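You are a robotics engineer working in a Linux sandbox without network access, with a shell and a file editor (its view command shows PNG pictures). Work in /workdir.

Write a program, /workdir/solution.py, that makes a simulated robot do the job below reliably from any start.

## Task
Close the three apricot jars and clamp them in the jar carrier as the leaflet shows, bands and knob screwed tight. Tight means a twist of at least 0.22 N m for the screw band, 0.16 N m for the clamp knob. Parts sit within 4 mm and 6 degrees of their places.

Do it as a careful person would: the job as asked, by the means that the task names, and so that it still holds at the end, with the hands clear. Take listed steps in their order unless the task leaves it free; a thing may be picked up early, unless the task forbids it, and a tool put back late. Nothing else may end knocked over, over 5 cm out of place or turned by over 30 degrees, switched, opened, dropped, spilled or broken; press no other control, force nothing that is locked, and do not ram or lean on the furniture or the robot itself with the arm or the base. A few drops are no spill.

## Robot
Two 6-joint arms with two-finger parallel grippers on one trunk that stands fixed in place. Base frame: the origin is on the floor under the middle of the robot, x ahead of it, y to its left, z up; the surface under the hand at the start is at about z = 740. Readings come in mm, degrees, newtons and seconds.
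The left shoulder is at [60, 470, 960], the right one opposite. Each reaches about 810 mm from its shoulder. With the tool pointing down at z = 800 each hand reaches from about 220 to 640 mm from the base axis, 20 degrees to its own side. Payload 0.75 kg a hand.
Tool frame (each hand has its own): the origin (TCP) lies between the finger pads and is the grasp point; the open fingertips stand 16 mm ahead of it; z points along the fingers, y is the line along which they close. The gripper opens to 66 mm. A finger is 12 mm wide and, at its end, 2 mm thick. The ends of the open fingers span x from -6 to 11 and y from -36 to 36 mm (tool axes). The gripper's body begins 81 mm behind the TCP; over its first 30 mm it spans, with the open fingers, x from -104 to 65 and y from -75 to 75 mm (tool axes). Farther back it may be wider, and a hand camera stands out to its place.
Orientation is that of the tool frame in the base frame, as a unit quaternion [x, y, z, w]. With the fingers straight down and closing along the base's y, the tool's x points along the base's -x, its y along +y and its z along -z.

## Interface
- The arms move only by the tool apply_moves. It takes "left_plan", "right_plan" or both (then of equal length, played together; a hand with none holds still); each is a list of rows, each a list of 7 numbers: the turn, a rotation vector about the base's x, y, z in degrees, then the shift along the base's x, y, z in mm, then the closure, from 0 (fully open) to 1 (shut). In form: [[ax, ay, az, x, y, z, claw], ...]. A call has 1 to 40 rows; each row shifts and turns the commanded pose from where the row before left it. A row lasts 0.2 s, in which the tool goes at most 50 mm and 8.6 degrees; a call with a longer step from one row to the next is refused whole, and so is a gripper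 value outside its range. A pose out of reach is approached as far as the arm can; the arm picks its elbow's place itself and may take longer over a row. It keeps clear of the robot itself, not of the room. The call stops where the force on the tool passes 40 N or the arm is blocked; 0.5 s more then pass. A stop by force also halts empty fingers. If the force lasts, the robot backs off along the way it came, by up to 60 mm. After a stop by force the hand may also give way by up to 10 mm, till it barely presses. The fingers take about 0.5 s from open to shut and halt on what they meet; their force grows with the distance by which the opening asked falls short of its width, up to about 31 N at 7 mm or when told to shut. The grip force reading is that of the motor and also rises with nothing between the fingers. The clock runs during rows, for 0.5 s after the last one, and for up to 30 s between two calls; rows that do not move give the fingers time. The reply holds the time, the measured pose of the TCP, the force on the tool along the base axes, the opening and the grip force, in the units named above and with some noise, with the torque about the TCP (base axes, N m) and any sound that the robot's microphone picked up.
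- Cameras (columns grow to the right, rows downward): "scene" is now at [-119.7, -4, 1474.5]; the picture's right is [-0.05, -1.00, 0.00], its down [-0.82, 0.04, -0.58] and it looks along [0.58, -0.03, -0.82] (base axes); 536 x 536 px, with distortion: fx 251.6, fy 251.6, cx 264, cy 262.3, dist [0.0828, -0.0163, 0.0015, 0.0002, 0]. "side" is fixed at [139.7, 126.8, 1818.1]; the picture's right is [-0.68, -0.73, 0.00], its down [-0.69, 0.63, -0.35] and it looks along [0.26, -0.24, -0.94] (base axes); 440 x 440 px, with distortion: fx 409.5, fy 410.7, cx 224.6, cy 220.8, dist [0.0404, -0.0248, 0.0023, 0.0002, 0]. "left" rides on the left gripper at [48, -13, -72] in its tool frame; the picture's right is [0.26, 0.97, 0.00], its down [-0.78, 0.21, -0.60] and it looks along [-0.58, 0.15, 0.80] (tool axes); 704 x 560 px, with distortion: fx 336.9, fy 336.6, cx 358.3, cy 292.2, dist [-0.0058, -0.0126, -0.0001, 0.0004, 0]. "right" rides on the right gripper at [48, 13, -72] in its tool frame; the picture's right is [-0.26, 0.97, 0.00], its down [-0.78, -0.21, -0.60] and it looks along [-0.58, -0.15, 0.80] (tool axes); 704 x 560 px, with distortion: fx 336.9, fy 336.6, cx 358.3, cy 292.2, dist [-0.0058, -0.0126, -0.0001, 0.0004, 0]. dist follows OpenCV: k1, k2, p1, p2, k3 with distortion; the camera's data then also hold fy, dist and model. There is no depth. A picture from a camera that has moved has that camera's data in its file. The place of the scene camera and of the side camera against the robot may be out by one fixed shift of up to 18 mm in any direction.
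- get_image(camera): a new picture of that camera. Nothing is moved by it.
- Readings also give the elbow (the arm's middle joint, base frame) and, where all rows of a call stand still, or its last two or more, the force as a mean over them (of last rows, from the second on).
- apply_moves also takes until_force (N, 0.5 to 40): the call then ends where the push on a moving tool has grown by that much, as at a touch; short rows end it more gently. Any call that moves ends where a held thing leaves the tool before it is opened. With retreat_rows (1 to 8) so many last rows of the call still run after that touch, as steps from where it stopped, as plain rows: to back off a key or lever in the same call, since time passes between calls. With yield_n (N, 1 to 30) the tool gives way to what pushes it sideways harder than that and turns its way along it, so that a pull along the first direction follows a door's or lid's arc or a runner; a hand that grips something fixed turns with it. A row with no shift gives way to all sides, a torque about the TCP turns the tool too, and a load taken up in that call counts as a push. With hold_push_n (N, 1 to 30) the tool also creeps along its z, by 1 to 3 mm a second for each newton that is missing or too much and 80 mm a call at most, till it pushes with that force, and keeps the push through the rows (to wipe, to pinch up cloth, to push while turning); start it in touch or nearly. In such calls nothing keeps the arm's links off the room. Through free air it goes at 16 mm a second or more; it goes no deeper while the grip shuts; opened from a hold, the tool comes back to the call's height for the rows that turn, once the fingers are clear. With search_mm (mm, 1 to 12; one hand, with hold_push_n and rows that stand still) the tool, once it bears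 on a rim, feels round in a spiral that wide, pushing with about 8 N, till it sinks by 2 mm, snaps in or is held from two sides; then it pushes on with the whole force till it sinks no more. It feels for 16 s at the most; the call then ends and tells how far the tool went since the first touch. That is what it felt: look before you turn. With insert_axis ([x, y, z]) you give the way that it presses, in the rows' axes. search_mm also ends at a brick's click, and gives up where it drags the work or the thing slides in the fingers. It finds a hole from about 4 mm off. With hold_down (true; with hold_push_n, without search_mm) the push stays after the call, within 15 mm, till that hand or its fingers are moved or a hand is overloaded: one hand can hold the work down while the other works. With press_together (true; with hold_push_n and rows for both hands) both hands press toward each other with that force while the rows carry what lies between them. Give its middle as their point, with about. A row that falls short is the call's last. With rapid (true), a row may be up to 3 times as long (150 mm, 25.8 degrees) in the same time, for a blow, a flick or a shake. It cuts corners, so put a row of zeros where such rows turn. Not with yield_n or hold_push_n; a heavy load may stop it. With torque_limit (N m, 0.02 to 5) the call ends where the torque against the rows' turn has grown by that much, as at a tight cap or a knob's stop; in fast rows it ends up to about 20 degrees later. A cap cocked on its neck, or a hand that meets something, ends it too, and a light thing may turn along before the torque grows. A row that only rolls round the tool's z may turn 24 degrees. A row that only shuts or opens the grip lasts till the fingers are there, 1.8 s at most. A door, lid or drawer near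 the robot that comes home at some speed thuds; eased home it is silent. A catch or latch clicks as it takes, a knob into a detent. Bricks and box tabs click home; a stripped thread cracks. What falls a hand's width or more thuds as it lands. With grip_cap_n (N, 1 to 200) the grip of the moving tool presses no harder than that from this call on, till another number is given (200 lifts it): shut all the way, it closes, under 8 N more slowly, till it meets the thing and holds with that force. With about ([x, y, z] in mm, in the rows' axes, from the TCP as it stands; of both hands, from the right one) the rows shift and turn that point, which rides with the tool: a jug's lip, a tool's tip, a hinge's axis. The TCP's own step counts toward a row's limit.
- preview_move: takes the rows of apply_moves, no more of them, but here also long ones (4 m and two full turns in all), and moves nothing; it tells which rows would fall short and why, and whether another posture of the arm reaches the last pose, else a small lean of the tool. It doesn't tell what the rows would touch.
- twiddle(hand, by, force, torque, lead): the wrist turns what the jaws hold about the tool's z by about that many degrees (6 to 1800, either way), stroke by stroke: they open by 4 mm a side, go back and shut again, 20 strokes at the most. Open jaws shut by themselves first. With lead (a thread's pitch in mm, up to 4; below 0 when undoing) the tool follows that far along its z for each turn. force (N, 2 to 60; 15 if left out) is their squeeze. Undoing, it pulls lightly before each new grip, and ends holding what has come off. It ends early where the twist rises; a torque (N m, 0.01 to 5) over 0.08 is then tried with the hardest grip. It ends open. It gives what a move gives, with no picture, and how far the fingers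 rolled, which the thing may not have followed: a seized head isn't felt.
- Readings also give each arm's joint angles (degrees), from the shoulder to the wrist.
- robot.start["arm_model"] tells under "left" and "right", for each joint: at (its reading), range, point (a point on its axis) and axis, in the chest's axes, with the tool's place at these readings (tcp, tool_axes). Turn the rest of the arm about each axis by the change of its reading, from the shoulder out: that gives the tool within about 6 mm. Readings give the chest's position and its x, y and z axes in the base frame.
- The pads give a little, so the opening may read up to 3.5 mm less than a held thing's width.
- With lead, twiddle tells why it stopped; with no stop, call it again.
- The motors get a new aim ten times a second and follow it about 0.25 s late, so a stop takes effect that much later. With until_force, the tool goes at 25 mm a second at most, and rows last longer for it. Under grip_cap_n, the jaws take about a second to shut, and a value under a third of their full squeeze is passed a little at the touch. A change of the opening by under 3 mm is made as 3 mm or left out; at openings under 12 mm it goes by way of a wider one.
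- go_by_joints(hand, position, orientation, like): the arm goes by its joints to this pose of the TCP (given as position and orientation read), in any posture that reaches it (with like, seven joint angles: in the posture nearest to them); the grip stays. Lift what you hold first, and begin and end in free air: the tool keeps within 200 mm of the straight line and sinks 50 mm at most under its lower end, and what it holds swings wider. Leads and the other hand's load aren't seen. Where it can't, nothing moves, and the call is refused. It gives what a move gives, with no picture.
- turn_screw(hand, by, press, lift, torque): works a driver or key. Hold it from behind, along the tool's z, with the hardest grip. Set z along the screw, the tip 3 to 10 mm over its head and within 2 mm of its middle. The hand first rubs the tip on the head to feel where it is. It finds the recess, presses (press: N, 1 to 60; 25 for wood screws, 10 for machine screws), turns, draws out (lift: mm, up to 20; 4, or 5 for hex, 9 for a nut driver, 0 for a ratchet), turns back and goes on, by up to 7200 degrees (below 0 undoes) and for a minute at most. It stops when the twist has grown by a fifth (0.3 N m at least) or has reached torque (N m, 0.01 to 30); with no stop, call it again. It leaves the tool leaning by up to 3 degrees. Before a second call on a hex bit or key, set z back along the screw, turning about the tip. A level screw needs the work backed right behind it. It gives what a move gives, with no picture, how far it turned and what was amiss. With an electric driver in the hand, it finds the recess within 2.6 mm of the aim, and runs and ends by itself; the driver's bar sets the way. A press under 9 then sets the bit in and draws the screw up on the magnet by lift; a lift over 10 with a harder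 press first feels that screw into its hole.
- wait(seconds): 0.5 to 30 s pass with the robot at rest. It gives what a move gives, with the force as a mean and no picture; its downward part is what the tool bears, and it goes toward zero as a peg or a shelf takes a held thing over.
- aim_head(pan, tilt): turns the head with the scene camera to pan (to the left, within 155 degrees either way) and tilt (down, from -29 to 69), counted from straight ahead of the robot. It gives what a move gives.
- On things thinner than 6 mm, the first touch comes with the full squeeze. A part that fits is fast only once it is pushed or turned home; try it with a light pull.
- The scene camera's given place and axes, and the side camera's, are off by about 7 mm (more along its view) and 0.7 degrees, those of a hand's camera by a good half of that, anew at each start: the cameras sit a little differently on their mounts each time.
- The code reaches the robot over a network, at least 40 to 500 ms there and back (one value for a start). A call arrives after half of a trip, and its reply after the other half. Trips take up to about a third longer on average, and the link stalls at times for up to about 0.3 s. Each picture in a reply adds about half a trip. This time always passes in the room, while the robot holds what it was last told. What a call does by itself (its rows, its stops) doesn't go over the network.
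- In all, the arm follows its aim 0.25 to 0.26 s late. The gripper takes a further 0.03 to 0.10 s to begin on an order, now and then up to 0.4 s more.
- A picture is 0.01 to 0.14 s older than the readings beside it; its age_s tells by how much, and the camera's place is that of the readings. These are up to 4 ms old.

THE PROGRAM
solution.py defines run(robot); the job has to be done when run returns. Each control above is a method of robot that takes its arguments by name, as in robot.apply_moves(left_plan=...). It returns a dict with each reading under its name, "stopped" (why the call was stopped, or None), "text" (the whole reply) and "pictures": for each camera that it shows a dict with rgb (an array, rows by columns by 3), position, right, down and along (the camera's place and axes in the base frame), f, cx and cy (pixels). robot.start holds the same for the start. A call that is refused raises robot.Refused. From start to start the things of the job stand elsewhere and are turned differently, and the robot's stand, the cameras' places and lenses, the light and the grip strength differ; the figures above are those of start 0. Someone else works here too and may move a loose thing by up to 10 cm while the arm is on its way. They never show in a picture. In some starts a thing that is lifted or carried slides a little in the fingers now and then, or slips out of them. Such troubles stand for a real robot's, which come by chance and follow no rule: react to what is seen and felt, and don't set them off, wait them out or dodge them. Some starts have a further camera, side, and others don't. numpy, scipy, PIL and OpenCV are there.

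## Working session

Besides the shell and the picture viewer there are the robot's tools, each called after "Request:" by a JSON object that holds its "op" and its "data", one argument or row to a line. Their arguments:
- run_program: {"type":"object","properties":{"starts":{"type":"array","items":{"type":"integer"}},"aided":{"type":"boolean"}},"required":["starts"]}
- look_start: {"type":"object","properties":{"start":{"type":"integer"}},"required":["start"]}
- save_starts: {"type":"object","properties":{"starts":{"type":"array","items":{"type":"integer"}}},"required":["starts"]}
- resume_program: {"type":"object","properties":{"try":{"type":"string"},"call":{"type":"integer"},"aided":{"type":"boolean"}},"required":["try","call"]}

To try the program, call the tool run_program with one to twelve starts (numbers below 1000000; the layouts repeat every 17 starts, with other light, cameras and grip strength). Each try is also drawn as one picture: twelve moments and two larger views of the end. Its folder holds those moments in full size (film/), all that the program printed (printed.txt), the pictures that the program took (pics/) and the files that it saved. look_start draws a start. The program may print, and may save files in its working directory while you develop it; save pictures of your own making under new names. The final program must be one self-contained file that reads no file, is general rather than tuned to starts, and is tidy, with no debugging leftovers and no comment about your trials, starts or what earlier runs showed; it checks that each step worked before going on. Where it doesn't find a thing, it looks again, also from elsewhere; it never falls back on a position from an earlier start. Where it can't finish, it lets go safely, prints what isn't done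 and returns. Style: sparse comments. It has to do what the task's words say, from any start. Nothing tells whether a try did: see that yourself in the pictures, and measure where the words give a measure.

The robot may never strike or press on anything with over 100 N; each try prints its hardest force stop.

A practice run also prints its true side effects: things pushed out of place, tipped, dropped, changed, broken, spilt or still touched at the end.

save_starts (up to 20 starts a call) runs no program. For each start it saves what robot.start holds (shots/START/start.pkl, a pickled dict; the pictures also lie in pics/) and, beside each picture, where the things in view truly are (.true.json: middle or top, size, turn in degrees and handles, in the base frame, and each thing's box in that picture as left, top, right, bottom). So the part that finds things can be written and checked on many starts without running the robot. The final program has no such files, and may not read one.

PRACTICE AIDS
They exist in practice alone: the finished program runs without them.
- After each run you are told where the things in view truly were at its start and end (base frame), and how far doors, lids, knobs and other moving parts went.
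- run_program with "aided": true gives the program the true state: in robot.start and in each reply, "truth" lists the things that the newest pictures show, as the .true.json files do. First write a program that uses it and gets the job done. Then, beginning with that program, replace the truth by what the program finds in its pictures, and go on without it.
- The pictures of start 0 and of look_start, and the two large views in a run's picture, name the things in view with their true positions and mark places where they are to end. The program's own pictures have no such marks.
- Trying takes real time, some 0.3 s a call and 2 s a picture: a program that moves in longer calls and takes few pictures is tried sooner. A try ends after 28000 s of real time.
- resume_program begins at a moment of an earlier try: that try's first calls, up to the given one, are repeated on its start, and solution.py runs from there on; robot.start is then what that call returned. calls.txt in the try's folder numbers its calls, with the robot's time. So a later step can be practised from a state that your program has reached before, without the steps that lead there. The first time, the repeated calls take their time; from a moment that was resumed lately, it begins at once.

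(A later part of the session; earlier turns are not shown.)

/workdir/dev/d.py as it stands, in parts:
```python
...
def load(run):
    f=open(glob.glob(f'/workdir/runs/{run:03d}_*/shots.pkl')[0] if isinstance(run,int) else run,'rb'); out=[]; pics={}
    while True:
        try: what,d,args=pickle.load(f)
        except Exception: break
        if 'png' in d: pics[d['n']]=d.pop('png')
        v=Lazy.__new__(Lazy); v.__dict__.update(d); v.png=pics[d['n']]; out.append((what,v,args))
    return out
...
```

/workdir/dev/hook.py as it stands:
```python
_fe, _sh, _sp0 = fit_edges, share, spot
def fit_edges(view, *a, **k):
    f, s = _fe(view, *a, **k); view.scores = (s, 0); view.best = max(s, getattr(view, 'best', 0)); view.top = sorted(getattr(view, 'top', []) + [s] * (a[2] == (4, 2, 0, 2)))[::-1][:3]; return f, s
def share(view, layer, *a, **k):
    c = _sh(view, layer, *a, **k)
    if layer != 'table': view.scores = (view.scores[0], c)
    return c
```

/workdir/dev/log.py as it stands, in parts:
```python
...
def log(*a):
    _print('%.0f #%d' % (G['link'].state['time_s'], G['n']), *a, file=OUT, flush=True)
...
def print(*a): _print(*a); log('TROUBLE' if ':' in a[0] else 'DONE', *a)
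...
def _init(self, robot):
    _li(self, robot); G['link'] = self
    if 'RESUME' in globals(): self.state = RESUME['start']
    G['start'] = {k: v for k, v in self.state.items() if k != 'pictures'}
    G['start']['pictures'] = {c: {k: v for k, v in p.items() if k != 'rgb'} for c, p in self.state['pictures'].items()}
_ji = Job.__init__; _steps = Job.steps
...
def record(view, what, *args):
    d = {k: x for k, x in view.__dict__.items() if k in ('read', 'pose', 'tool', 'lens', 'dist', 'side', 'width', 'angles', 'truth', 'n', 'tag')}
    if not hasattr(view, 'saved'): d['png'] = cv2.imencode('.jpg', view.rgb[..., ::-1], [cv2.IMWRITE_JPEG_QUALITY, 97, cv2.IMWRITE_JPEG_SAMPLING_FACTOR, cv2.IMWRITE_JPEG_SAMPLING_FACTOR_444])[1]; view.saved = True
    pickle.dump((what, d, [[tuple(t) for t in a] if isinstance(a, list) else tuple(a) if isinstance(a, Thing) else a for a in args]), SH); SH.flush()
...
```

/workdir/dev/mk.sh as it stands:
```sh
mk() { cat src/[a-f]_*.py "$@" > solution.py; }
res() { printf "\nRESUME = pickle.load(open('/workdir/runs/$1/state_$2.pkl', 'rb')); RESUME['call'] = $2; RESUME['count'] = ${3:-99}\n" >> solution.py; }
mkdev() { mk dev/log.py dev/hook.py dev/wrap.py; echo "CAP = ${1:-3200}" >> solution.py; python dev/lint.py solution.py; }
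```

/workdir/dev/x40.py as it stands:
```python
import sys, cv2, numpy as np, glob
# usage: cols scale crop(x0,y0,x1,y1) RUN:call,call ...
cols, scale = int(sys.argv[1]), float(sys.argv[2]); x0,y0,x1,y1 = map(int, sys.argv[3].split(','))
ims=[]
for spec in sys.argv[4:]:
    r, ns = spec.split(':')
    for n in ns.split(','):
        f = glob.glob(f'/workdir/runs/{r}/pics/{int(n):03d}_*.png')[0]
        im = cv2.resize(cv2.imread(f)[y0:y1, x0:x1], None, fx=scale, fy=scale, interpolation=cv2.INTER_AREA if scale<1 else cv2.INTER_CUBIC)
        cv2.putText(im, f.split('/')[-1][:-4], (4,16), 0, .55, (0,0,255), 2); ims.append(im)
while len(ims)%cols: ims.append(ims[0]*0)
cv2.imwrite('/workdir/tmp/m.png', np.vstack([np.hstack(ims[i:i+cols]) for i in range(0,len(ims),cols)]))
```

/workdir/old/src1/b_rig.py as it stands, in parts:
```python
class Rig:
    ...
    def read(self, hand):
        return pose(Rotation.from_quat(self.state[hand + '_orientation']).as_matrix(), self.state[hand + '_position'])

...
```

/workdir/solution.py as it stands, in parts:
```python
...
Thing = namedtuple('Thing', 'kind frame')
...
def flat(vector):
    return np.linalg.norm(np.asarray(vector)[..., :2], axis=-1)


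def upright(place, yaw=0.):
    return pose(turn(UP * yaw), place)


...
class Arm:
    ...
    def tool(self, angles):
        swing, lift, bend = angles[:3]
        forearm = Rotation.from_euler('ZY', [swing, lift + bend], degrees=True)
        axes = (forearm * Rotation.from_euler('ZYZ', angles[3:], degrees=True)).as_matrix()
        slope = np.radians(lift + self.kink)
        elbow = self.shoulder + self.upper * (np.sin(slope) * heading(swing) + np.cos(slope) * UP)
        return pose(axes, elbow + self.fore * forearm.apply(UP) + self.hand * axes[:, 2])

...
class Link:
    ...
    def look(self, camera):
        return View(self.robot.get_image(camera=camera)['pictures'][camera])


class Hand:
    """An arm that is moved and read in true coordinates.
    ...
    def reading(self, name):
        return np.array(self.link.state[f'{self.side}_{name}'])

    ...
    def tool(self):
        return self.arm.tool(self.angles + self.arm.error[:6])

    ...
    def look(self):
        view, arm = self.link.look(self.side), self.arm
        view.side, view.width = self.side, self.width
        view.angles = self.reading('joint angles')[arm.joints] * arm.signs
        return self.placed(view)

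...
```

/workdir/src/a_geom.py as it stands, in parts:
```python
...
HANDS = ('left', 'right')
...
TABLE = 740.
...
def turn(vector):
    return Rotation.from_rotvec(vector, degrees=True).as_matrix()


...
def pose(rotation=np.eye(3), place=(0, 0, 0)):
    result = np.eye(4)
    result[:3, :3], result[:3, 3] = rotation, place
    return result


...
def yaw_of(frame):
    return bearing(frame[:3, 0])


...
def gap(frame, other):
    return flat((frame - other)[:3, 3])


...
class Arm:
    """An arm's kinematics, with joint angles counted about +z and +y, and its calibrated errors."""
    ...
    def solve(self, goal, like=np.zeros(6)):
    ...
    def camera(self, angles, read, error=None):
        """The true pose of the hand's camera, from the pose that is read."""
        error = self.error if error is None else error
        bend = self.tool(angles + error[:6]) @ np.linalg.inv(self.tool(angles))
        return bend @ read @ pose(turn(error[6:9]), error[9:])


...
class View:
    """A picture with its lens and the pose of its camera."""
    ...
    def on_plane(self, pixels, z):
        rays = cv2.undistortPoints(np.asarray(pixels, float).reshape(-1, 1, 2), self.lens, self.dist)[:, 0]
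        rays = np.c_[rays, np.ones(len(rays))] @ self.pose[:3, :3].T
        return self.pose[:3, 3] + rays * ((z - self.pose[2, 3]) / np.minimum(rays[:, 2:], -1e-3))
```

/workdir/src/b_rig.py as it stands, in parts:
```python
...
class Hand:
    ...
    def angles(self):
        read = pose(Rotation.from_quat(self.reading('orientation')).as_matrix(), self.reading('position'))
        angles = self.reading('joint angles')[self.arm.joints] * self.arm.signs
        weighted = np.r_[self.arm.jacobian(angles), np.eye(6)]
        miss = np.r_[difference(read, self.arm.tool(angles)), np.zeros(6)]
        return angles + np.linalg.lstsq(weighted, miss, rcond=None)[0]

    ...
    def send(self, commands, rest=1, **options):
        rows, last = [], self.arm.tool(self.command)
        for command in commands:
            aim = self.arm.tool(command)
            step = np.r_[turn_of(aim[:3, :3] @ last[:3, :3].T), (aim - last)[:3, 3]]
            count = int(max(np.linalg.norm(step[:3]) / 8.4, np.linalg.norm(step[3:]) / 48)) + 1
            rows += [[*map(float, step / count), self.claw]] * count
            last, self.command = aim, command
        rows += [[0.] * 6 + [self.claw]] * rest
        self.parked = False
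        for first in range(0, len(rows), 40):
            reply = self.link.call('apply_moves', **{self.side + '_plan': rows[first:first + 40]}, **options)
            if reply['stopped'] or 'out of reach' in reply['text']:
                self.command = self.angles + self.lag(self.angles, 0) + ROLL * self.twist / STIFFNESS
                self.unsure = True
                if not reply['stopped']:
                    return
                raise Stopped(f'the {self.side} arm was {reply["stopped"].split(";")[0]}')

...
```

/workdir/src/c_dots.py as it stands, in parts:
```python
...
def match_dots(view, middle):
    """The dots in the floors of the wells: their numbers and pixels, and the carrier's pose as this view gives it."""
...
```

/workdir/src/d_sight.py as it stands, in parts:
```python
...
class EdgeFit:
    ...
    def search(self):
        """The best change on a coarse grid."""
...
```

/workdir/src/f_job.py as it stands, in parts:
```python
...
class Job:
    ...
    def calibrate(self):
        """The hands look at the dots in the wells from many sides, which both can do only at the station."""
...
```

View /workdir/tmp/m.png

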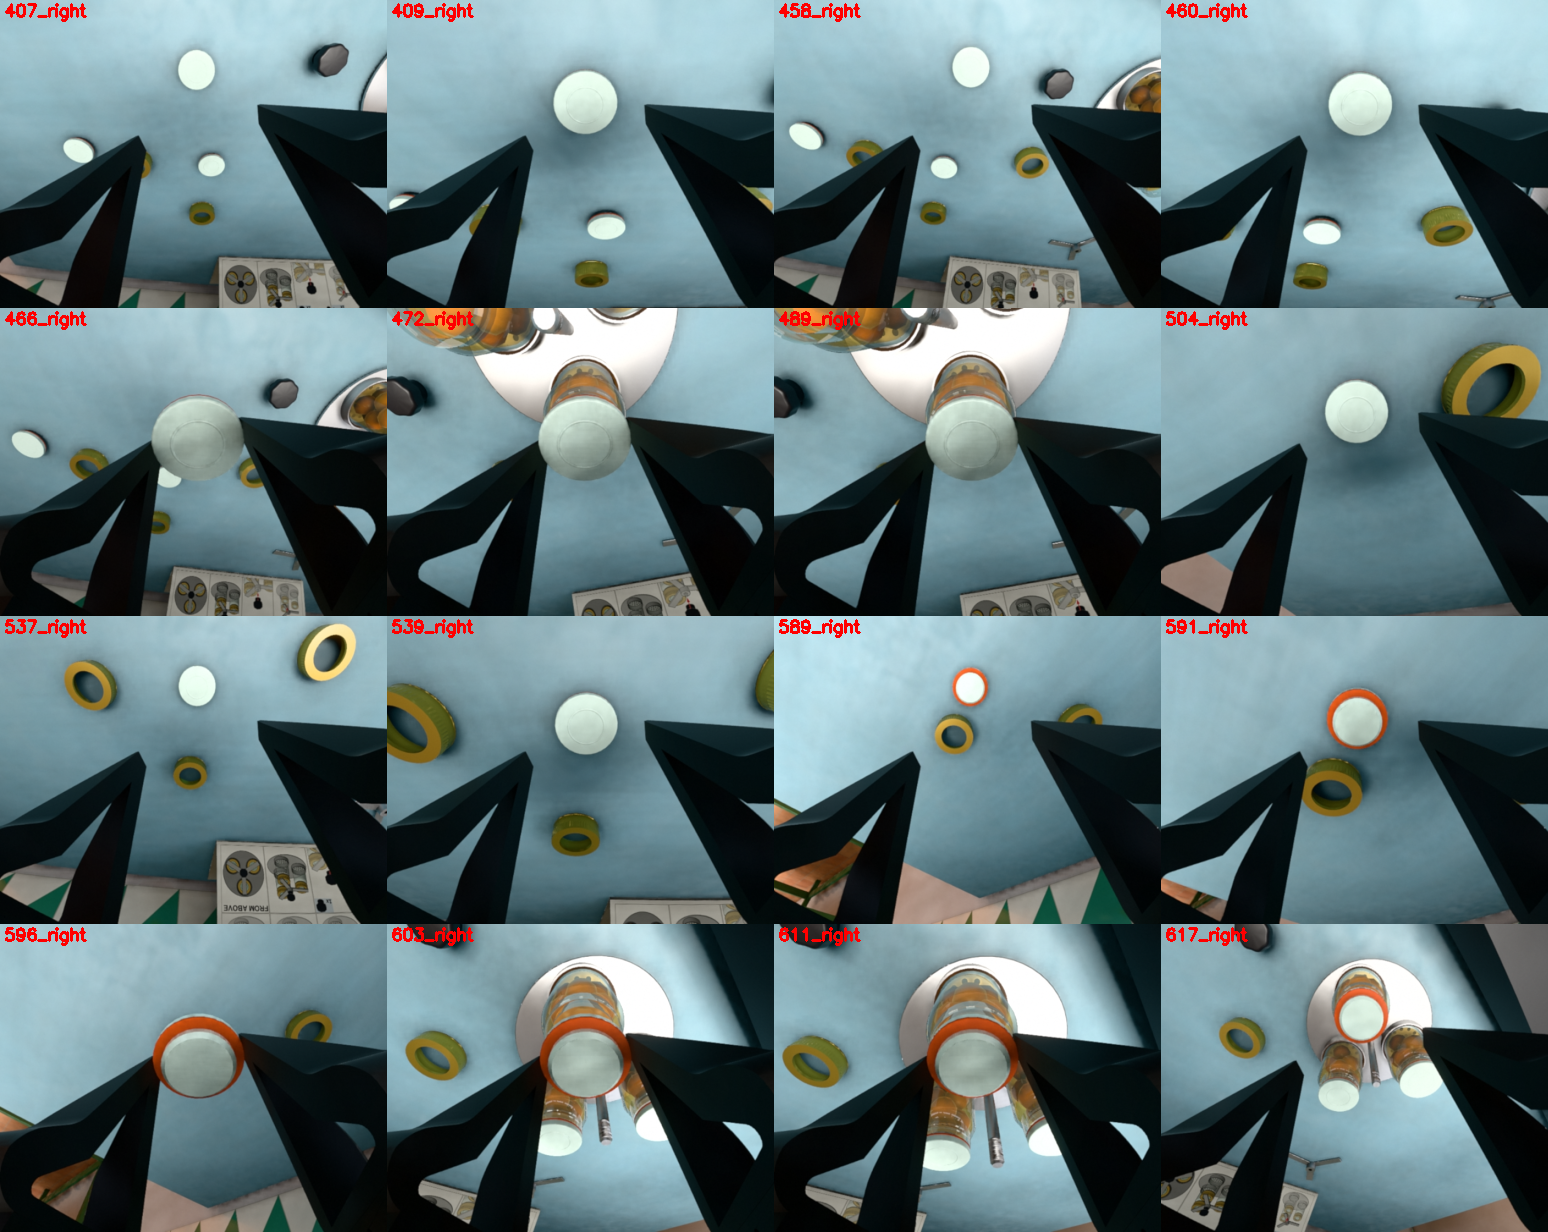

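```bash
cd /workdir; ls runs/061_start106/pics | grep png | sort -n | tr '\n' ' ' | sed 's/.png//g' | cut -c1100-3500; echo; sed -n '735,860p' runs/061_start106/calls.txt | tr '\n' ';' | sed 's/apply_moves/m/g'
```

```text
left 404_left 406_left 408_left 410_left 426_left 432_left 435_left 438_left 440_left 447_left 449_left 451_left 453_left 470_left 476_left 480_right 483_right 485_right 490_right 493_right 495_right 497_right 503_right 509_right 512_right 515_right 517_right 532_right 534_right 536_right 538_right 544_right 551_right 554_right 556_right 562_right 564_right 566_right 579_right 582_right 584_right 589_right 591_right 593_right 595_right 602_right 608_right 611_right 614_right 616_right 623_right 625_right 627_right 629_right 638_right 645_right 648_right 651_right 653_right 659_right 662_right 664_right 666_right 689_right 697_right 700_right 703_right 705_right 710_right 712_right 714_right 716_right 727_right 735_right 739_left 750_right 809_right 813_left 826_right 896_left 898_left 900_left 902_left 904_left 906_left 908_left 912_right 914_right 916_right 918_right 920_right 922_right 924_right 928_left 940_right 950_left 952_left 954_left 956_left 958_left 960_left 962_left 966_right 968_right 970_right 972_right 974_right 976_right 978_right 983_left 996_right 1006_left 1008_left 1010_left 1012_left 1014_left 1016_left 1018_left 1022_right 1024_right 1026_right 1028_right 1031_right 1033_right 1035_right 1039_left 1050_right 1060_left 1062_left 1064_left 1066_left 1068_left 1070_left 1072_left 1077_right 1079_right 1081_right 1083_right 1085_right 1087_right 1089_right 1093_left 1105_right 1115_left 1117_left 1119_left 1121_left 1123_left 1126_left 1128_left 1132_right 1134_right 1136_right 1138_right 1140_right 1142_right 1144_right 1148_left 1160_right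 

735 1158.3 s m;736 1159.5 s m;737 1160.7 s m;738 1161.6 s m;739 1163.0 s m;740 1164.8 s m;741 1165.6 s go_by_joints;742 1167.9 s go_by_joints;743 1168.9 s m;744 1170.9 s m;745 1174.5 s m;746 1178.5 s go_by_joints;747 1180.8 s m;748 1184.5 s m;749 1184.6 s get_image;750 1187.1 s go_by_joints;751 1188.5 s m;752 1192.1 s m;753 1192.1 s get_image;754 1193.6 s m;755 1195.7 s go_by_joints;756 1199.4 s go_by_joints;757 1202.4 s m;758 1204.0 s m;759 1206.0 s m;760 1207.6 s m;761 1209.1 s m;762 1210.1 s m;763 1211.5 s m;764 1216.9 s m;765 1216.9 s get_image;766 1220.3 s m;767 1221.9 s m;768 1223.4 s m;769 1225.0 s m;770 1226.6 s m;771 1228.0 s m;772 1229.6 s m;773 1233.3 s m;774 1234.3 s m;775 1235.9 s m;776 1239.5 s m;777 1241.0 s m;778 1242.6 s m;779 1244.2 s m;780 1245.8 s m;781 1247.4 s m;782 1249.0 s m;783 1250.5 s m;784 1254.3 s m;785 1255.3 s m;786 1256.9 s m;787 1260.5 s m;788 1262.0 s m;789 1263.6 s m;790 1265.2 s m;791 1266.8 s m;792 1270.5 s m;793 1271.5 s m;794 1274.0 s m;795 1277.5 s m;796 1279.1 s m;797 1280.7 s m;798 1282.3 s m;799 1283.8 s m;800 1289.2 s m;801 1290.2 s m;802 1292.6 s m;803 1296.2 s m;804 1297.2 s m;805 1298.8 s m;806 1300.3 s m;807 1301.9 s m;808 1306.5 s m;809 1307.5 s m;810 1309.9 s m;811 1313.5 s m;812 1315.0 s m;813 1316.6 s m;814 1318.2 s m;815 1319.8 s m;816 1324.3 s m;817 1325.3 s m;818 1326.7 s m;819 1330.3 s m;820 1331.2 s m;821 1332.8 s m;822 1334.4 s m;823 1335.4 s m;824 1337.8 s m;825 1339.6 s m;826 1342.0 s go_by_joints;827 1343.0 s m;828 1344.5 s m;829 1348.1 s m;830 1351.9 s go_by_joints;831 1353.2 s m;832 1355.0 s m;833 1355.1 s get_image;834 1357.5 s m;835 1357.6 s get_image;836 1360.4 s m;837 1360.5 s get_image;838 1362.7 s m;839 1362.8 s get_image;840 1366.0 s m;841 1366.0 s get_image;842 1368.3 s m;843 1368.3 s get_image;844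 1370.6 s m;845 1370.6 s get_image;846 1372.5 s go_by_joints;847 1374.0 s m;848 1376.0 s m;849 1376.1 s get_image;850 1378.5 s m;851 1378.6 s get_image;852 1381.4 s m;853 1381.5 s get_image;854 1383.7 s m;855 1383.7 s get_image;856 1386.8 s m;857 1386.8 s get_image;858 1389.1 s m;859 1389.1 s get_image;860 1391.3 s m;
```

```bash
cd /workdir; python dev/x40.py 4 0.55 0,0,704,560 061_start106:653,659,666,689,697,809,813,826,896,908,924,940; ls runs/061_start106/film
```

```text
00_0s.png
01_45s.png
02_99s.png
03_159s.png
04_254s.png
05_395s.png
06_641s.png
07_792s.png
08_979s.png
09_1208s.png
10_1495s.png
11_1828s.png
```

View /workdir/tmp/m.png

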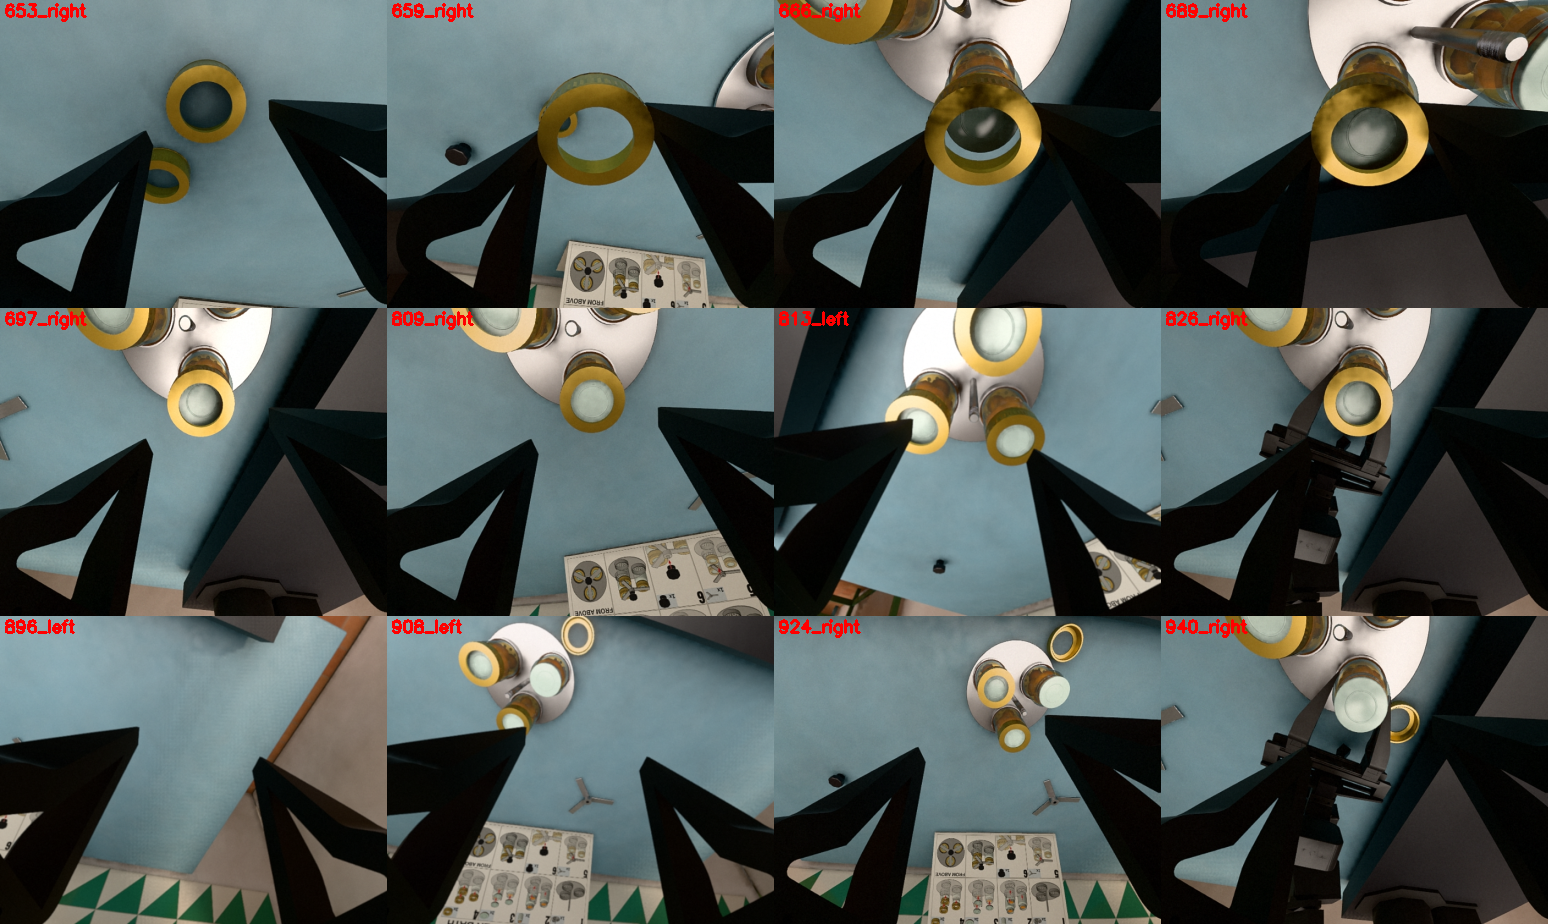

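```bash
cd /workdir; cat runs/061_start106/pics/826_right.json | cut -c1-900; echo; cat dev/d.py | head -60; cat dev/exp3.py; cat dev/sends.py; cat dev/x32.py; grep -n get_image runs/061_start106/calls.txt | wc -l; ls runs/061_start106/pics/*.png | wc -l
```

```text
{"position": [288.9, -0.4, 1003.1], "right": [-0.9659, -0.2587, 0.0002], "down": [-0.2067, 0.7723, 0.6007], "along": [-0.1556, 0.5802, -0.7995], "f": 336.9, "cx": 358.3, "cy": 292.2, "fy": 336.6, "dist": [-0.0058, -0.0126, -0.0001, 0.0004, 0], "model": "radial", "age_s": 0.021}

import pickle,json,glob,sys,time
for f in ('a_geom','b_rig','c_dots','d_sight','e_plan'): exec(open(f'/workdir/src/{f}.py').read())
exec(open('/workdir/dev/hook.py').read())
_refine=EdgeFit.refine
np.set_printoptions(precision=1, suppress=True, linewidth=200)
def V(d): v=View.__new__(View); v.__dict__.update(d); return v
def layout(n):
    T={}
    for f in glob.glob(f'/workdir/shots/{n}/pics/*.true.json'):
        j=json.load(open(f)); j=j if isinstance(j,list) else j['things']
        for t in j: T[(t['name'],tuple(t['centre']))]=t
    return list(T.values())
def as_things(truth):
    out=[]
    for t in truth:
        k=t['name'].split()[-1]
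        if k not in SHAPES: continue
        p=np.array(t['centre'],float)-UP*SHAPES[k].height/2; y=t['yaw']+90
        if k=='star': p=p-16.1*heading(y)
        out.append(Thing(k,upright(p,y)))
    return out
def sheet(ims,cols,sc=1,out='/workdir/tmp/m.png',labels=None):
    ims=[cv2.resize(np.ascontiguousarray(i),None,fx=sc,fy=sc,interpolation=cv2.INTER_AREA if sc<1 else cv2.INTER_LINEAR) for i in ims]
    H=max(i.shape[0] for i in ims);W=max(i.shape[1] for i in ims); o=np.zeros(((len(ims)+cols-1)//cols*H,cols*W,3),np.uint8)
    for k,i in enumerate(ims):
        if i.ndim==2: i=np.dstack([i]*3)
        i=np.ascontiguousarray(np.clip(i,0,255).astype(np.uint8))
        if labels: cv2.putText(i,str(labels[k]),(3,13),0,.45,(255,255,0),1)
        o[k//cols*H:k//cols*H+i.shape[0],k%cols*W:k%cols*W+i.shape[1]]=i
    cv2.imwrite(out,o[...,::-1])
def load(run):
    f=open(glob.glob(f'/workdir/runs/{run:03d}_*/shots.pkl')[0] if isinstance(run,int) else run,'rb'); out=[]; pics={}
    while True:
        try: what,d,args=pickle.load(f)
        except Exception: break
        if 'png' in d: pics[d['n']]=d.pop('png')
        v=Lazy.__new__(Lazy); v.__dict__.update(d); v.png=pics[d['n']]; out.append((what,v,args))
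    return out
class Lazy(View):
    def __getattr__(self,k):
        if k!='rgb': raise AttributeError(k)
        self.rgb=cv2.imdecode(self.png,1)[...,::-1].copy(); return self.rgb
def brief(truth,kinds=None,near=None,r=1e9):
    return '; '.join('%s %d,%d y%d t%d z%d'%(t['name'].split()[-1],*t['centre'][:2],t['yaw'],t['tilt'],t['foot_top_z'][0]) for t in truth or [] if (kinds is None or t['name'].split()[-1] in kinds) and (near is None or flat(np.array(t['centre'][:2])-near[:2])<r))
def prepare(robot, name, t):
    job = Job(robot); hand = job.hands['right']
    S = []
    with open(f'/workdir/runs/{name}/sends.pkl', 'rb') as f:
        while True:
            try: S.append(pickle.load(f))
            except EOFError: break
    i = max(k for k, d in enumerate(S) if d['t1'] < t)
    hand.command, hand.sag, hand.claw, hand.parked = S[i]['c1'], S[i + 1]['sag'], 1., False
    def snap(name):
        v = hand.look(); record(v, 'x')
        _print(name, hand.tool[:3, 3], hand.width, hand.reading('grasp_force'), hand.reading('contact_force').round(), *[(t['name'][-4:], *map(int, t['centre']), t.get('tilt')) for t in v.truth if flat(np.array(t['centre']) - [352, 3, 0]) < 45])
    return job, hand, snap
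SENDS = open('sends.pkl', 'wb')
_send3 = Hand.send
def _send4(self, commands, *a, **k):
    names = [f.name for f in traceback.extract_stack()[-6:-1] if not f.name.startswith('_')]
    d = dict(side=self.side, names=names, load=self.load and self.load.kind, a0=self.angles, c0=self.command, sag=self.sag.copy(), cs=np.array(commands), F0=self.reading('contact_force'), t0=self.link.state['time_s'], unsure=self.unsure, kink=self.arm.kink)
    try: _send3(self, commands, *a, **k)
    finally:
        d.update(a1=self.angles, c1=self.command, F=self.reading('contact_force'), M=self.reading('moment'), t1=self.link.state['time_s'], stopped=self.link.state['stopped'], w=self.width, p=self.tool[:3, 3], raw=self.reading('joint angles'))
        pickle.dump(d, SENDS); SENDS.flush()
Hand.send = _send4
import sys; sys.path.insert(0,'dev')
from sd import *
r,t0,t1=sys.argv[1],float(sys.argv[2]),float(sys.argv[3])
np.set_printoptions(precision=1,floatmode='fixed')
for d in sends(r):
    if t0<=d['t1']<=t1: print('%.0f %s %-13s'%(d['t1'],d['side'][0],'/'.join(d['names'][-2:])[-13:]),d['p'],'F',d['F'].round().astype(int),'mv',(d['a1']-d['a0'])[:5],'lead',(d['c1']-d['a1'])[:5],'sag',d['sag'][:5],'STOP' if d['stopped'] else '')
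272
276
```

Request:
{"op": "save_starts", "data": {
  "starts": [106,109]
}}

```text
shots/106: start.pkl, pics/000_scene.true.json, pics/000_right.true.json, pics/000_left.true.json, pics/000_side.true.json
shots/109: start.pkl, pics/000_scene.true.json, pics/000_right.true.json, pics/000_left.true.json, pics/000_side.true.json
```

```bash
cd /workdir; cat > dev/redo.py <<'E'
# python dev/redo.py RUN START -> runs/RUN/cal.pkl (arm errors and carrier from a clean run's pictures)
exec(open('/workdir/dev/d.py').read())
def run_views(run, arms):
    for f in sorted(glob.glob(f'/workdir/runs/{run}/pics/*_left.png')+glob.glob(f'/workdir/runs/{run}/pics/*_right.png'), key=lambda f:int(f.split('/')[-1].split('_')[0])):
        n,side=f.split('/')[-1][:-4].split('_'); j=json.load(open(f[:-3]+'json')); j['rgb']=cv2.imread(f)[...,::-1].copy()
        v=View(j); v.side=side; v.n=int(n); v.width=66; a=arms[side]; v.tag=''
        v.angles=a.solve(v.read@np.linalg.inv(a.mount)); yield v
def place(v,arms):
    arm=arms[v.side]; v.pose=arm.camera(v.angles,v.read); v.tool=v.pose@np.linalg.inv(arm.mount@pose(turn(arm.error[6:9]),arm.error[9:])); return v
def arms_of(run):
    start=pickle.load(open(f'/workdir/shots/{run.split("start")[1]}/start.pkl','rb')); return start,{s:Arm(start,s) for s in HANDS}
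if __name__=='__main__':
    run=sys.argv[1]; start,arms=arms_of(run)
    VS=list(run_views(run,arms)); groups=[]; last=-99
    k=1
    while k<len(VS):
        v=VS[k]; d=v.tool=v.read@np.linalg.inv(arms[v.side].mount); k+=1
        if abs(v.angles[5]+0)>1e9: continue
        mid=v.on_plane([[358,200]],TABLE)[0]
        f=match_dots(v,mid)
        if f and len(f[0])>40 and v.read[2,3]>TABLE+200:
            if groups and gap(groups[-1][-1][3],f[2])<25 and v.n-last<12: groups[-1].append((v,*f))
            else: groups.append([(v,*f)])
            last=v.n
        if v.n>330: break
    groups=[g for g in groups if len(g)>=7]
    print([(g[0][0].n,g[-1][0].n,len(g),g[0][3][:2,3]) for g in groups])
    c=calibrate(arms,groups); print(c[:3,3],yaw_of(c),[a.error for a in arms.values()])
    st={k:v for k,v in start.items() if k not in('pictures','truth')}; st['pictures']={c:{k:v for k,v in p.items() if k!='rgb'} for c,p in start['pictures'].items()}
    pickle.dump(dict(start=st,carrier=c,errors={s:a.error for s,a in arms.items()}),open(f'/workdir/runs/{run}/cal.pkl','wb'))
E
time python dev/redo.py 061_start106; python dev/redo.py 061_start109
```

```text
[(49, 82, 14, array([518.8, -49.3])), (143, 173, 14, array([518.2, -49.5])), (297, 331, 15, array([312.1,   6.3]))]
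[309.4   7.6 740. ] -105.8764132692983 [array([ 0.5, -0. , -0. , -1.3,  0.8,  1.8, -0.3, -0.3,  0.1, -0.5, -1.4, -2.3]), array([ 0.1,  0. ,  0.1, -0.3,  0.2, -0.5, -0.1, -0.2, -0.2, -5.2,  3.4,  1.4])]
[(50, 83, 14, array([367.1,  78.4])), (184, 219, 16, array([299.4,   4.1]))]
[304.7  -2.6 740. ] -91.19389802921108 [array([-0.5, -0.4,  0.1,  0.3,  0. ,  1.7,  0.2, -0.6, -0.1, -1.5, -0.2, 11.6]), array([-0.5,  0.2,  0.1,  0.4,  1.3, -1.5,  0.4,  0.3, -0. , -1.3,  2.3,  2. ])]
real	0m12.378s
user	0m13.050s
sys	0m0.779s
```

```bash
cd /workdir; python - <<'E'
s=open('dev/log.py').read()
s=s.replace("""    if 'RESUME' in globals():
        self.link.state = robot.start; r = RESUME; G['c'] = r['call']
""","""    if 'RESUME' in globals() and 'errors' in RESUME:
        self.link.state = robot.start; r = RESUME; G['c'] = r['call']
        self.carrier = r['carrier']; self.fitted = r['fitted']; self.calibrated = True
        for s, h in self.hands.items(): h.arm.error = r['errors'][s]; h.unsure = True; h.command = h.angles; h.claw = 1 - h.width / 66.1
        if 'things' in r: self.things = [Thing(k, upright([x, y, TABLE])) for k, x, y in r['things']]; self.let_go, self.take_stock, lg, ts = (lambda: setattr(self, 'let_go', lg)), (lambda: setattr(self, 'take_stock', ts)), self.let_go, self.take_stock
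    elif 'RESUME' in globals():
        self.link.state = robot.start; r = RESUME; G['c'] = r['call']
""")
open('dev/log.py','w').write(s)
E
cat >> dev/mk.sh <<'E'
res2() { printf "\nRESUME = pickle.load(open('/workdir/runs/$1/cal.pkl', 'rb')); RESUME.update(call=$2, name='$3', count=$4, carrier=upright([$5, TABLE]), fitted=[(k, w) for k in ('jar', 'lid', 'band') for w in range(3)][:$6]); $7\n" >> solution.py; }
E
cat > dev/peek.py <<'E'
def peek(hand, name):
    v = hand.look(); record(v, 'x')
    log('peek', name, hand.tool[:3, 3], 'roll', round(hand.angles[5]), hand.width, hand.reading('contact_force'), *[(t['name'][-4:], *t['centre'], t['yaw'], t.get('tilt')) for t in v.truth or [] if flat(np.array(t['centre']) - hand.tool[:3, 3]) < 30 and 'band' in t['name']])
_rel, _grip = Hand.release, Hand.grip
def _rel2(self, opening):
    if 'tighten' in [f.name for f in traceback.extract_stack()[-3:]] and self is not G['job'].holder and G['job'].holder:
        peek(self, 'turned'); _rel(self, opening); peek(self, 'open')
    else: _rel(self, opening)
def _grip2(self, opening=0.):
    w = _grip(self, opening)
    if traceback.extract_stack()[-2].name == 'tighten': peek(self, 'gripped')
    return w
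Hand.release, Hand.grip = _rel2, _grip2
E
. dev/mk.sh; mk dev/log.py dev/hook.py dev/wrap.py dev/sends.py dev/peek.py; res2 061_start106 749 'tightening band 2' 1 '306, 1' 9 "RESUME['things'] = [('star', 602, 182), ('knob', 552, -417)]"; tail -2 solution.py
```

```text
RESUME = pickle.load(open('/workdir/runs/061_start106/cal.pkl', 'rb')); RESUME.update(call=749, name='tightening band 2', count=1, carrier=upright([306, 1, TABLE]), fitted=[(k, w) for k in ('jar', 'lid', 'band') for w in range(3)][:9]); RESUME['things'] = [('star', 602, 182), ('knob', 552, -417)]
```

Request:
{"op": "resume_program", "data": {
  "try": "061_start106",
  "call": 749,
  "aided": true
}}

```text
start 106: the program ran to its end; ended at 1860 s after 388 calls; force stops 0; side effects: none; picture: runs/063_start106/film.png
truly, at the start (base frame, mm): jar carrier middle [517.0, -49.0, 806.0], turned -90.0 degrees; apricot jar middle [354.0, 79.0, 785.0], turned 174.0 degrees; sealing lid middle [539.0, -216.0, 746.0], turned -152.0 degrees; apricot jar middle [397.0, 437.0, 785.0], turned -177.0 degrees; sealing lid middle [266.0, -298.0, 746.0], turned -37.0 degrees; apricot jar middle [389.0, 290.0, 785.0], turned 22.0 degrees; sealing lid middle [628.0, -343.0, 746.0], turned 10.0 degrees; clamp star middle [602.0, 182.0, 748.0], turned -118.0 degrees; screw band middle [363.0, -265.0, 750.0], turned 88.0 degrees; screw band middle [334.0, -4.0, 750.0], turned -178.0 degrees; screw band middle [443.0, -279.0, 750.0], turned -67.0 degrees; clamp knob middle [552.0, -417.0, 754.0], turned -14.0 degrees
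truly, at the end (base frame, mm): jar carrier middle [306.0, 1.0, 806.0], turned -90.0 degrees; apricot jar middle [279.0, -43.0, 793.0], turned 91.0 degrees; sealing lid middle [283.0, 44.0, 843.0], turned 98.0 degrees; apricot jar middle [357.0, 2.0, 793.0], turned -178.0 degrees; sealing lid middle [357.0, 3.0, 838.0], turned -88.0 degrees; apricot jar middle [279.0, 46.0, 793.0], turned -21.0 degrees; sealing lid middle [280.0, -43.0, 838.0], turned 47.0 degrees; clamp star middle [602.0, 182.0, 748.0], turned -118.0 degrees; screw band middle [288.0, 40.0, 846.0], turned -4.0 degrees; screw band middle [357.0, 2.0, 838.0], turned -12.0 degrees; screw band middle [279.0, -43.0, 843.0], turned -93.0 degrees; clamp knob middle [552.0, -417.0, 754.0], turned -14.0 degrees
tightening band 2: the right hand does not get to its place
tightening band 2: the band is not in its place
tightening band 2: the band is not in its place
tightening band 2: the band is not in its place
tightening band 2: the band is not in its place
tightening band 2: the band is not in its place
Not done: tightening band 2
```

```bash
cd /workdir; head -50 runs/063_start106/out.txt | cut -c1-220
```

```text
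1185 #0 tightening band 2 call 749
1194 #1 c <lambda>/tighten/inspect [-1.7 -0.8  0.3 -0.2 -0.3  0.6] 84
1218 #2 c tighten/find_in_carrier/inspect [ 0.2  0.4 -0.8 -0.  -0.  -0. ] 83
1218 #2 m band tighten/inspect [ 2.7  4.   4.9 -0.3  0.8 -0. ] [100.   0.]
1234 #3 peek gripped [280.6  49.4 858.5] roll -109 52.0 [4.5 7.6 0.8] ('band', 282.0, 50.0, 848.0, 119.0, 1)
1239 #3 stroke 111 0.04
1239 #4 peek turned [283.   48.5 858.3] roll 2 52.0 [ 1.6  3.6 10.2] ('band', 284.0, 49.0, 848.0, 8.0, 1)
1242 #5 peek open [283.8  51.3 862.4] roll 2 61.9 [3.7 9.2 1.1] ('band', 283.0, 50.0, 848.0, 7.0, 1)
1252 #6 peek gripped [281.2  50.2 857.2] roll -109 52.0 [ 5.3 12.6  0.9] ('band', 283.0, 51.0, 849.0, 7.0, 1)
1258 #6 stroke 111 0.01
1258 #7 peek turned [281.9  48.5 855.7] roll 2 52.0 [2.3 4.  9.8] ('band', 283.0, 48.0, 848.0, -104.0, 1)
1261 #8 peek open [281.9  49.  855.5] roll 3 61.9 [ 3.8  7.6 -0.1] ('band', 283.0, 48.0, 848.0, -104.0, 1)
1271 #9 peek gripped [281.4  48.5 854.1] roll -109 52.0 [-1.1 -2.3  3.6] ('band', 283.0, 49.0, 848.0, -104.0, 2)
1277 #9 stroke 111 0.02
1277 #10 peek turned [283.2  47.  853.9] roll 2 52.0 [ 6.  12.8 12.9] ('band', 284.0, 47.0, 848.0, 144.0, 1)
1280 #11 peek open [283.   47.1 854. ] roll 2 61.9 [-0.6  0.8  1. ] ('band', 284.0, 47.0, 848.0, 144.0, 1)
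1299 #12 peek gripped [280.2  48.7 852.2] roll -109 52.4 [-0.7 -0.7  4.8] ('band', 283.0, 49.0, 848.0, 147.0, 1)
1314 #12 stroke 110 -0.08 -0.04 -0.08 -0.05 -0.02 -0.07 -0.07 -0.07 -0.06 -0.06
1314 #13 peek turned [279.6  46.9 851.2] roll 2 52.4 [0.7 2.4 0.4] ('band', 281.0, 46.0, 848.0, 35.0, 1)
1317 #14 peek open [279.5  47.  851.2] roll 2 62.2 [0.9 0.4 0.7] ('band', 281.0, 47.0, 847.0, 36.0, 2)
1332 #15 peek gripped [281.6  48.6 850.3] roll -109 52.4 [ -5.4 -11.5   1. ] ('band', 283.0, 48.0, 850.0, 32.0, 4)
1346 #15 stroke 46 -0.08 -0.03 -0.0 -0.07 -0.04 -0.0 0.01 -0.02 -0.07 -0.09
1346 #16 peek turned [283.5  46.2 849. ] roll -63 52.0 [2.7 6.8 1.2] ('band', 285.0, 46.0, 849.0, -14.0, 3)
1349 #17 peek open [283.3  46.2 848.8] roll -63 62.2 [0.7 1.8 1.1] ('band', 285.0, 46.0, 849.0, -14.0, 3)
1361 #17 TROUBLE tightening band 2: the right hand does not get to its place
1418 #31 found [304.5   0.5] 1 [[69.6 68.5 52.9]]
1418 #31 stock k(549,-416) s(585,189)
1418 #31 tightening band 2 call 900
1437 #32 c <lambda>/tighten/inspect [-0.3  0.4  0.6  0.1  0.  -0.3] 88
1460 #33 c tighten/find_in_carrier/inspect [ 0.5 -0.1 -0.6 -0.1  0.  -0.2] 71
1460 #33 NONE band tighten/find_in_carrier/inspect [43.5  0. ]
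1460 #33 TROUBLE tightening band 2: the band is not in its place
1516 #47 found [305.3   1.9] 0 [[67.8 58.2 48.1]]
1516 #47 stock k(549,-416) s(585,189)
1516 #47 tightening band 2 call 953
1534 #48 c <lambda>/tighten/inspect [-1.2 -1.1  0.5  0.1  0.   0.1] 87
1557 #49 c tighten/find_in_carrier/inspect [ 0.1  0.  -0.5  0.   0.  -0. ] 78
1557 #49 NONE band tighten/find_in_carrier/inspect [43.1  0. ]
1557 #49 TROUBLE tightening band 2: the band is not in its place
1612 #63 found [304.4   0.8] 1 [[67.8 67.6 49.2]]
1612 #63 stock s(585,189) k(549,-416)
1612 #63 tightening band 2 call 1006
1630 #64 c <lambda>/tighten/inspect [-0.2 -0.1  0.5  0.1  0.  -0.4] 90
1655 #65 c tighten/find_in_carrier/inspect [ 0.3  0.  -0.7 -0.1  0.  -0. ] 71
1655 #65 NONE band tighten/find_in_carrier/inspect [39.2  0. ]
1655 #65 TROUBLE tightening band 2: the band is not in its place
1709 #79 found [304.8   2.3] 0 [[70.9 69.8 67.1]]
1709 #79 stock s(585,189) k(549,-416)
1709 #79 tightening band 2 call 1060
1724 #80 c <lambda>/tighten/inspect [-0.5 -1.8  0.3  0.1  0.   0.1] 88
```

```bash
cd /workdir; cat > dev/x41.py <<'E'
import glob,re,numpy as np,sys
np.set_printoptions(precision=1,suppress=True,linewidth=200)
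def vec(l): return np.array(re.search(r'\[([^\]]*)\]',l).group(1).split(),float)
R=[]
for f in sorted(glob.glob('runs/060_*/out.txt')+glob.glob('runs/05[56]_*/out.txt')):
    L=open(f).read().split('\n'); lid=None
    for i,l in enumerate(L):
        if ' sits lid' in l and 'None' not in l: lid=vec(l)
        if ' sits band' in l and 'None' not in l:
            b=vec(l); R.append((f[5:8],b[0]-lid[0],b[1]-lid[1],b[2],b[2]-lid[2],np.hypot(*b[:2]),np.hypot(*b[3:5]),lid[2]))
for r in ('055','056','060'):
    A=np.array([x[1:] for x in R if x[0]==r]); print(r,len(A))
    for n,c in (('gap to lid',np.hypot(A[:,0],A[:,1])),('z',A[:,2]),('z-lid',A[:,3]),('gap seat',A[:,4]),('tilt',A[:,5]),('lid z',A[:,6])): print('  ',n,np.quantile(c,[0,.05,.25,.5,.75,.95,1]))
E
python dev/x41.py; grep -h "m band tighten" runs/060_*/out.txt | cut -d' ' -f3- | head -40; grep -h "sits2 band" runs/060_*/out.txt | cut -d' ' -f5- | head -12
```

```text
055 36
   gap to lid [0.1 0.4 0.6 0.9 1.2 1.9 2. ]
   z [4.4 4.8 5.5 5.8 6.2 6.6 7.4]
   z-lid [5.2 5.4 6.  6.5 7.4 8.4 8.6]
   gap seat [0.1 0.4 0.7 0.9 1.1 1.4 1.5]
   tilt [0.1 0.1 0.2 0.3 0.4 0.6 0.7]
   lid z [-2.8 -2.6 -1.1 -0.9 -0.4  0.1  0.2]
056 34
   gap to lid [0.3 0.3 0.6 0.9 1.2 2.  2.8]
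   z [3.7 4.7 5.6 5.8 6.  6.7 7.1]
   z-lid [5.6 5.7 6.1 6.5 7.4 7.8 8. ]
   gap seat [0.1 0.4 0.7 1.  1.1 1.4 2. ]
   tilt [0.1 0.2 0.2 0.3 0.5 0.6 0.7]
   lid z [-4.1 -2.1 -1.3 -0.8 -0.3  0.1  0.2]
060 36
   gap to lid [0.4 0.4 1.1 1.5 2.1 3.1 3.8]
   z [2.7 3.5 4.3 4.6 5.  5.4 6.1]
   z-lid [2.5 4.2 4.9 5.3 6.2 6.8 7. ]
   gap seat [0.3 0.4 0.7 1.  1.3 1.8 2.1]
   tilt [0.  0.1 0.2 0.3 0.4 0.8 1.4]
   lid z [-4.1 -2.3 -1.3 -0.5 -0.1  0.3  2.4]
m band tighten/inspect [ 0.2 -0.6  0.7  0.2 -0.4  0. ] [90.6  0. ]
m band tighten/inspect [-0.  -0.1 -0.4 -0.4 -0.1  0. ] [89.8  0. ]
m band tighten/inspect [-0.3 -0.8  0.6  0.4 -0.2 -0. ] [97.7  0. ]
m band tighten/inspect [-0.5 -0.2  0.1  0.  -0.2 -0. ] [100.   0.]
m band tighten/inspect [ 0.8  1.1  1.3 -0.5  0.2  0. ] [100.   0.]
m band tighten/inspect [ 1.   0.5  0.6 -0.2  0.3 -0. ] [100.   0.]
m band tighten/inspect [-2.4  0.5  1.3  0.3 -1.   0. ] [89.1  0. ]
m band tighten/inspect [-0.6  0.5 -0.3 -0.3 -0.1  0. ] [89.8  0. ]
m band tighten/inspect [-0.7  0.1  1.7  0.3 -0.1  0. ] [99.2  0. ]
m band tighten/inspect [-1.2  0.3  0.5 -0.1 -0.1 -0. ] [100.   0.]
m band tighten/inspect [ 0.3  0.1  1.  -0.   0.1 -0. ] [99.2  0. ]
m band tighten/inspect [ 0.9  0.5  0.2 -0.2  0.1 -0. ] [100.   0.]
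m band tighten/inspect [ 2.1 -2.2  0.1  0.8  0.8  0. ] [86.6  0. ]
m band tighten/inspect [-1.   0.2 -1.4 -0.3 -0.3 -0. ] [90.7  0. ]
m band tighten/inspect [-0.7 -0.  -1.  -0.7 -0.2  0. ] [98.7  0. ]
m band tighten/inspect [-1.3  1.  -1.9 -1.1 -0.5  0. ] [100.   0.]
m band tighten/inspect [ 0.7  0.9  2.  -0.4  0.3 -0. ] [99.2  0. ]
m band tighten/inspect [-0.6  1.3  0.5 -0.4  0.1 -0. ] [100.   0.]
m band tighten/inspect [ 0.6 -0.6  0.3  0.3  0.  -0. ] [89.8  0. ]
m band tighten/inspect [-1.1  0.1 -0.5 -0.4 -0.2 -0. ] [96.9  0. ]
m band tighten/inspect [ 0.1 -1.   0.3 -0.1 -0.2 -0. ] [92.  0.]
m band tighten/inspect [-0.2 -0.9 -0.3 -0.6 -0.4 -0. ] [100.   0.]
m band tighten/inspect [-0.6 -0.3  1.6 -0.4 -0.3 -0. ] [94.  0.]
m band tighten/inspect [-1.3  0.7  0.9  0.   0.  -0. ] [99.2  0. ]
m band tighten/inspect [ 0.9 -0.9  0.8  0.4  0.  -0. ] [96.9  0. ]
m band tighten/inspect [-0.2  0.4 -0.4 -0.2 -0.   0. ] [91.4  0. ]
m band tighten/inspect [ 0.8 -1.   1.3  0.3 -0.2 -0. ] [98.7  0. ]
m band tighten/inspect [ 0.6 -0.9  0.6  0.  -0.1 -0. ] [100.   0.]
m band tighten/inspect [-1.5 -0.5  0.4 -0.3 -0.5  0. ] [93.  0.]
m band tighten/inspect [-1.9 -0.1 -0.1  0.1 -0.4  0. ] [100.   0.]
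m band tighten/inspect [ 2.  -1.1  1.3  0.2  0.5  0. ] [86.6  0. ]
m band tighten/inspect [ 0.6 -1.1  0.1 -0.1  0.1  0. ] [90.2  0. ]
m band tighten/inspect [ 1.1 -1.   2.2  0.5  0.4  0. ] [100.   0.]
m band tighten/inspect [ 1.1 -0.6  1.3  0.5  0.4  0. ] [100.   0.]
m band tighten/inspect [ 0.1  0.6  1.4 -0.4  0.2  0. ] [100.   0.]
m band tighten/inspect [ 0.2  1.1  0.6 -0.4  0.3  0. ] [100.   0.]
m band tighten/inspect [ 0.8 -0.2  1.   0.3 -0.2  0. ] [92.2  0. ]
m band tighten/inspect [ 0.2 -0.2 -0.4 -0.3  0.2 -0. ] [91.4  0. ]
m band tighten/inspect [ 1.3 -0.7  1.4  0.5  0.2  0. ] [95.4  0. ]
m band tighten/inspect [-0.1 -1.4  0.5  0.3  0.4 -0. ] [100.   0.]
[-0.  -0.1 -0.4 -0.4 -0.1  0. ] 
[-0.5 -0.2  0.1  0.  -0.2 -0. ] 
[ 1.   0.5  0.6 -0.2  0.3 -0. ] 
[-0.6  0.5 -0.3 -0.3 -0.1  0. ] 
[-1.2  0.3  0.5 -0.1 -0.1 -0. ] 
[ 0.9  0.5  0.2 -0.2  0.1 -0. ] 
[-1.   0.2 -1.4 -0.3 -0.3 -0. ] 
[-1.3  1.  -1.9 -1.1 -0.5  0. ] 
[-0.6  1.3  0.5 -0.4  0.1 -0. ] 
[-1.1  0.1 -0.5 -0.4 -0.2 -0. ] 
[-0.2 -0.9 -0.3 -0.6 -0.4 -0. ] 
[-1.3  0.7  0.9  0.   0.  -0. ] 
```

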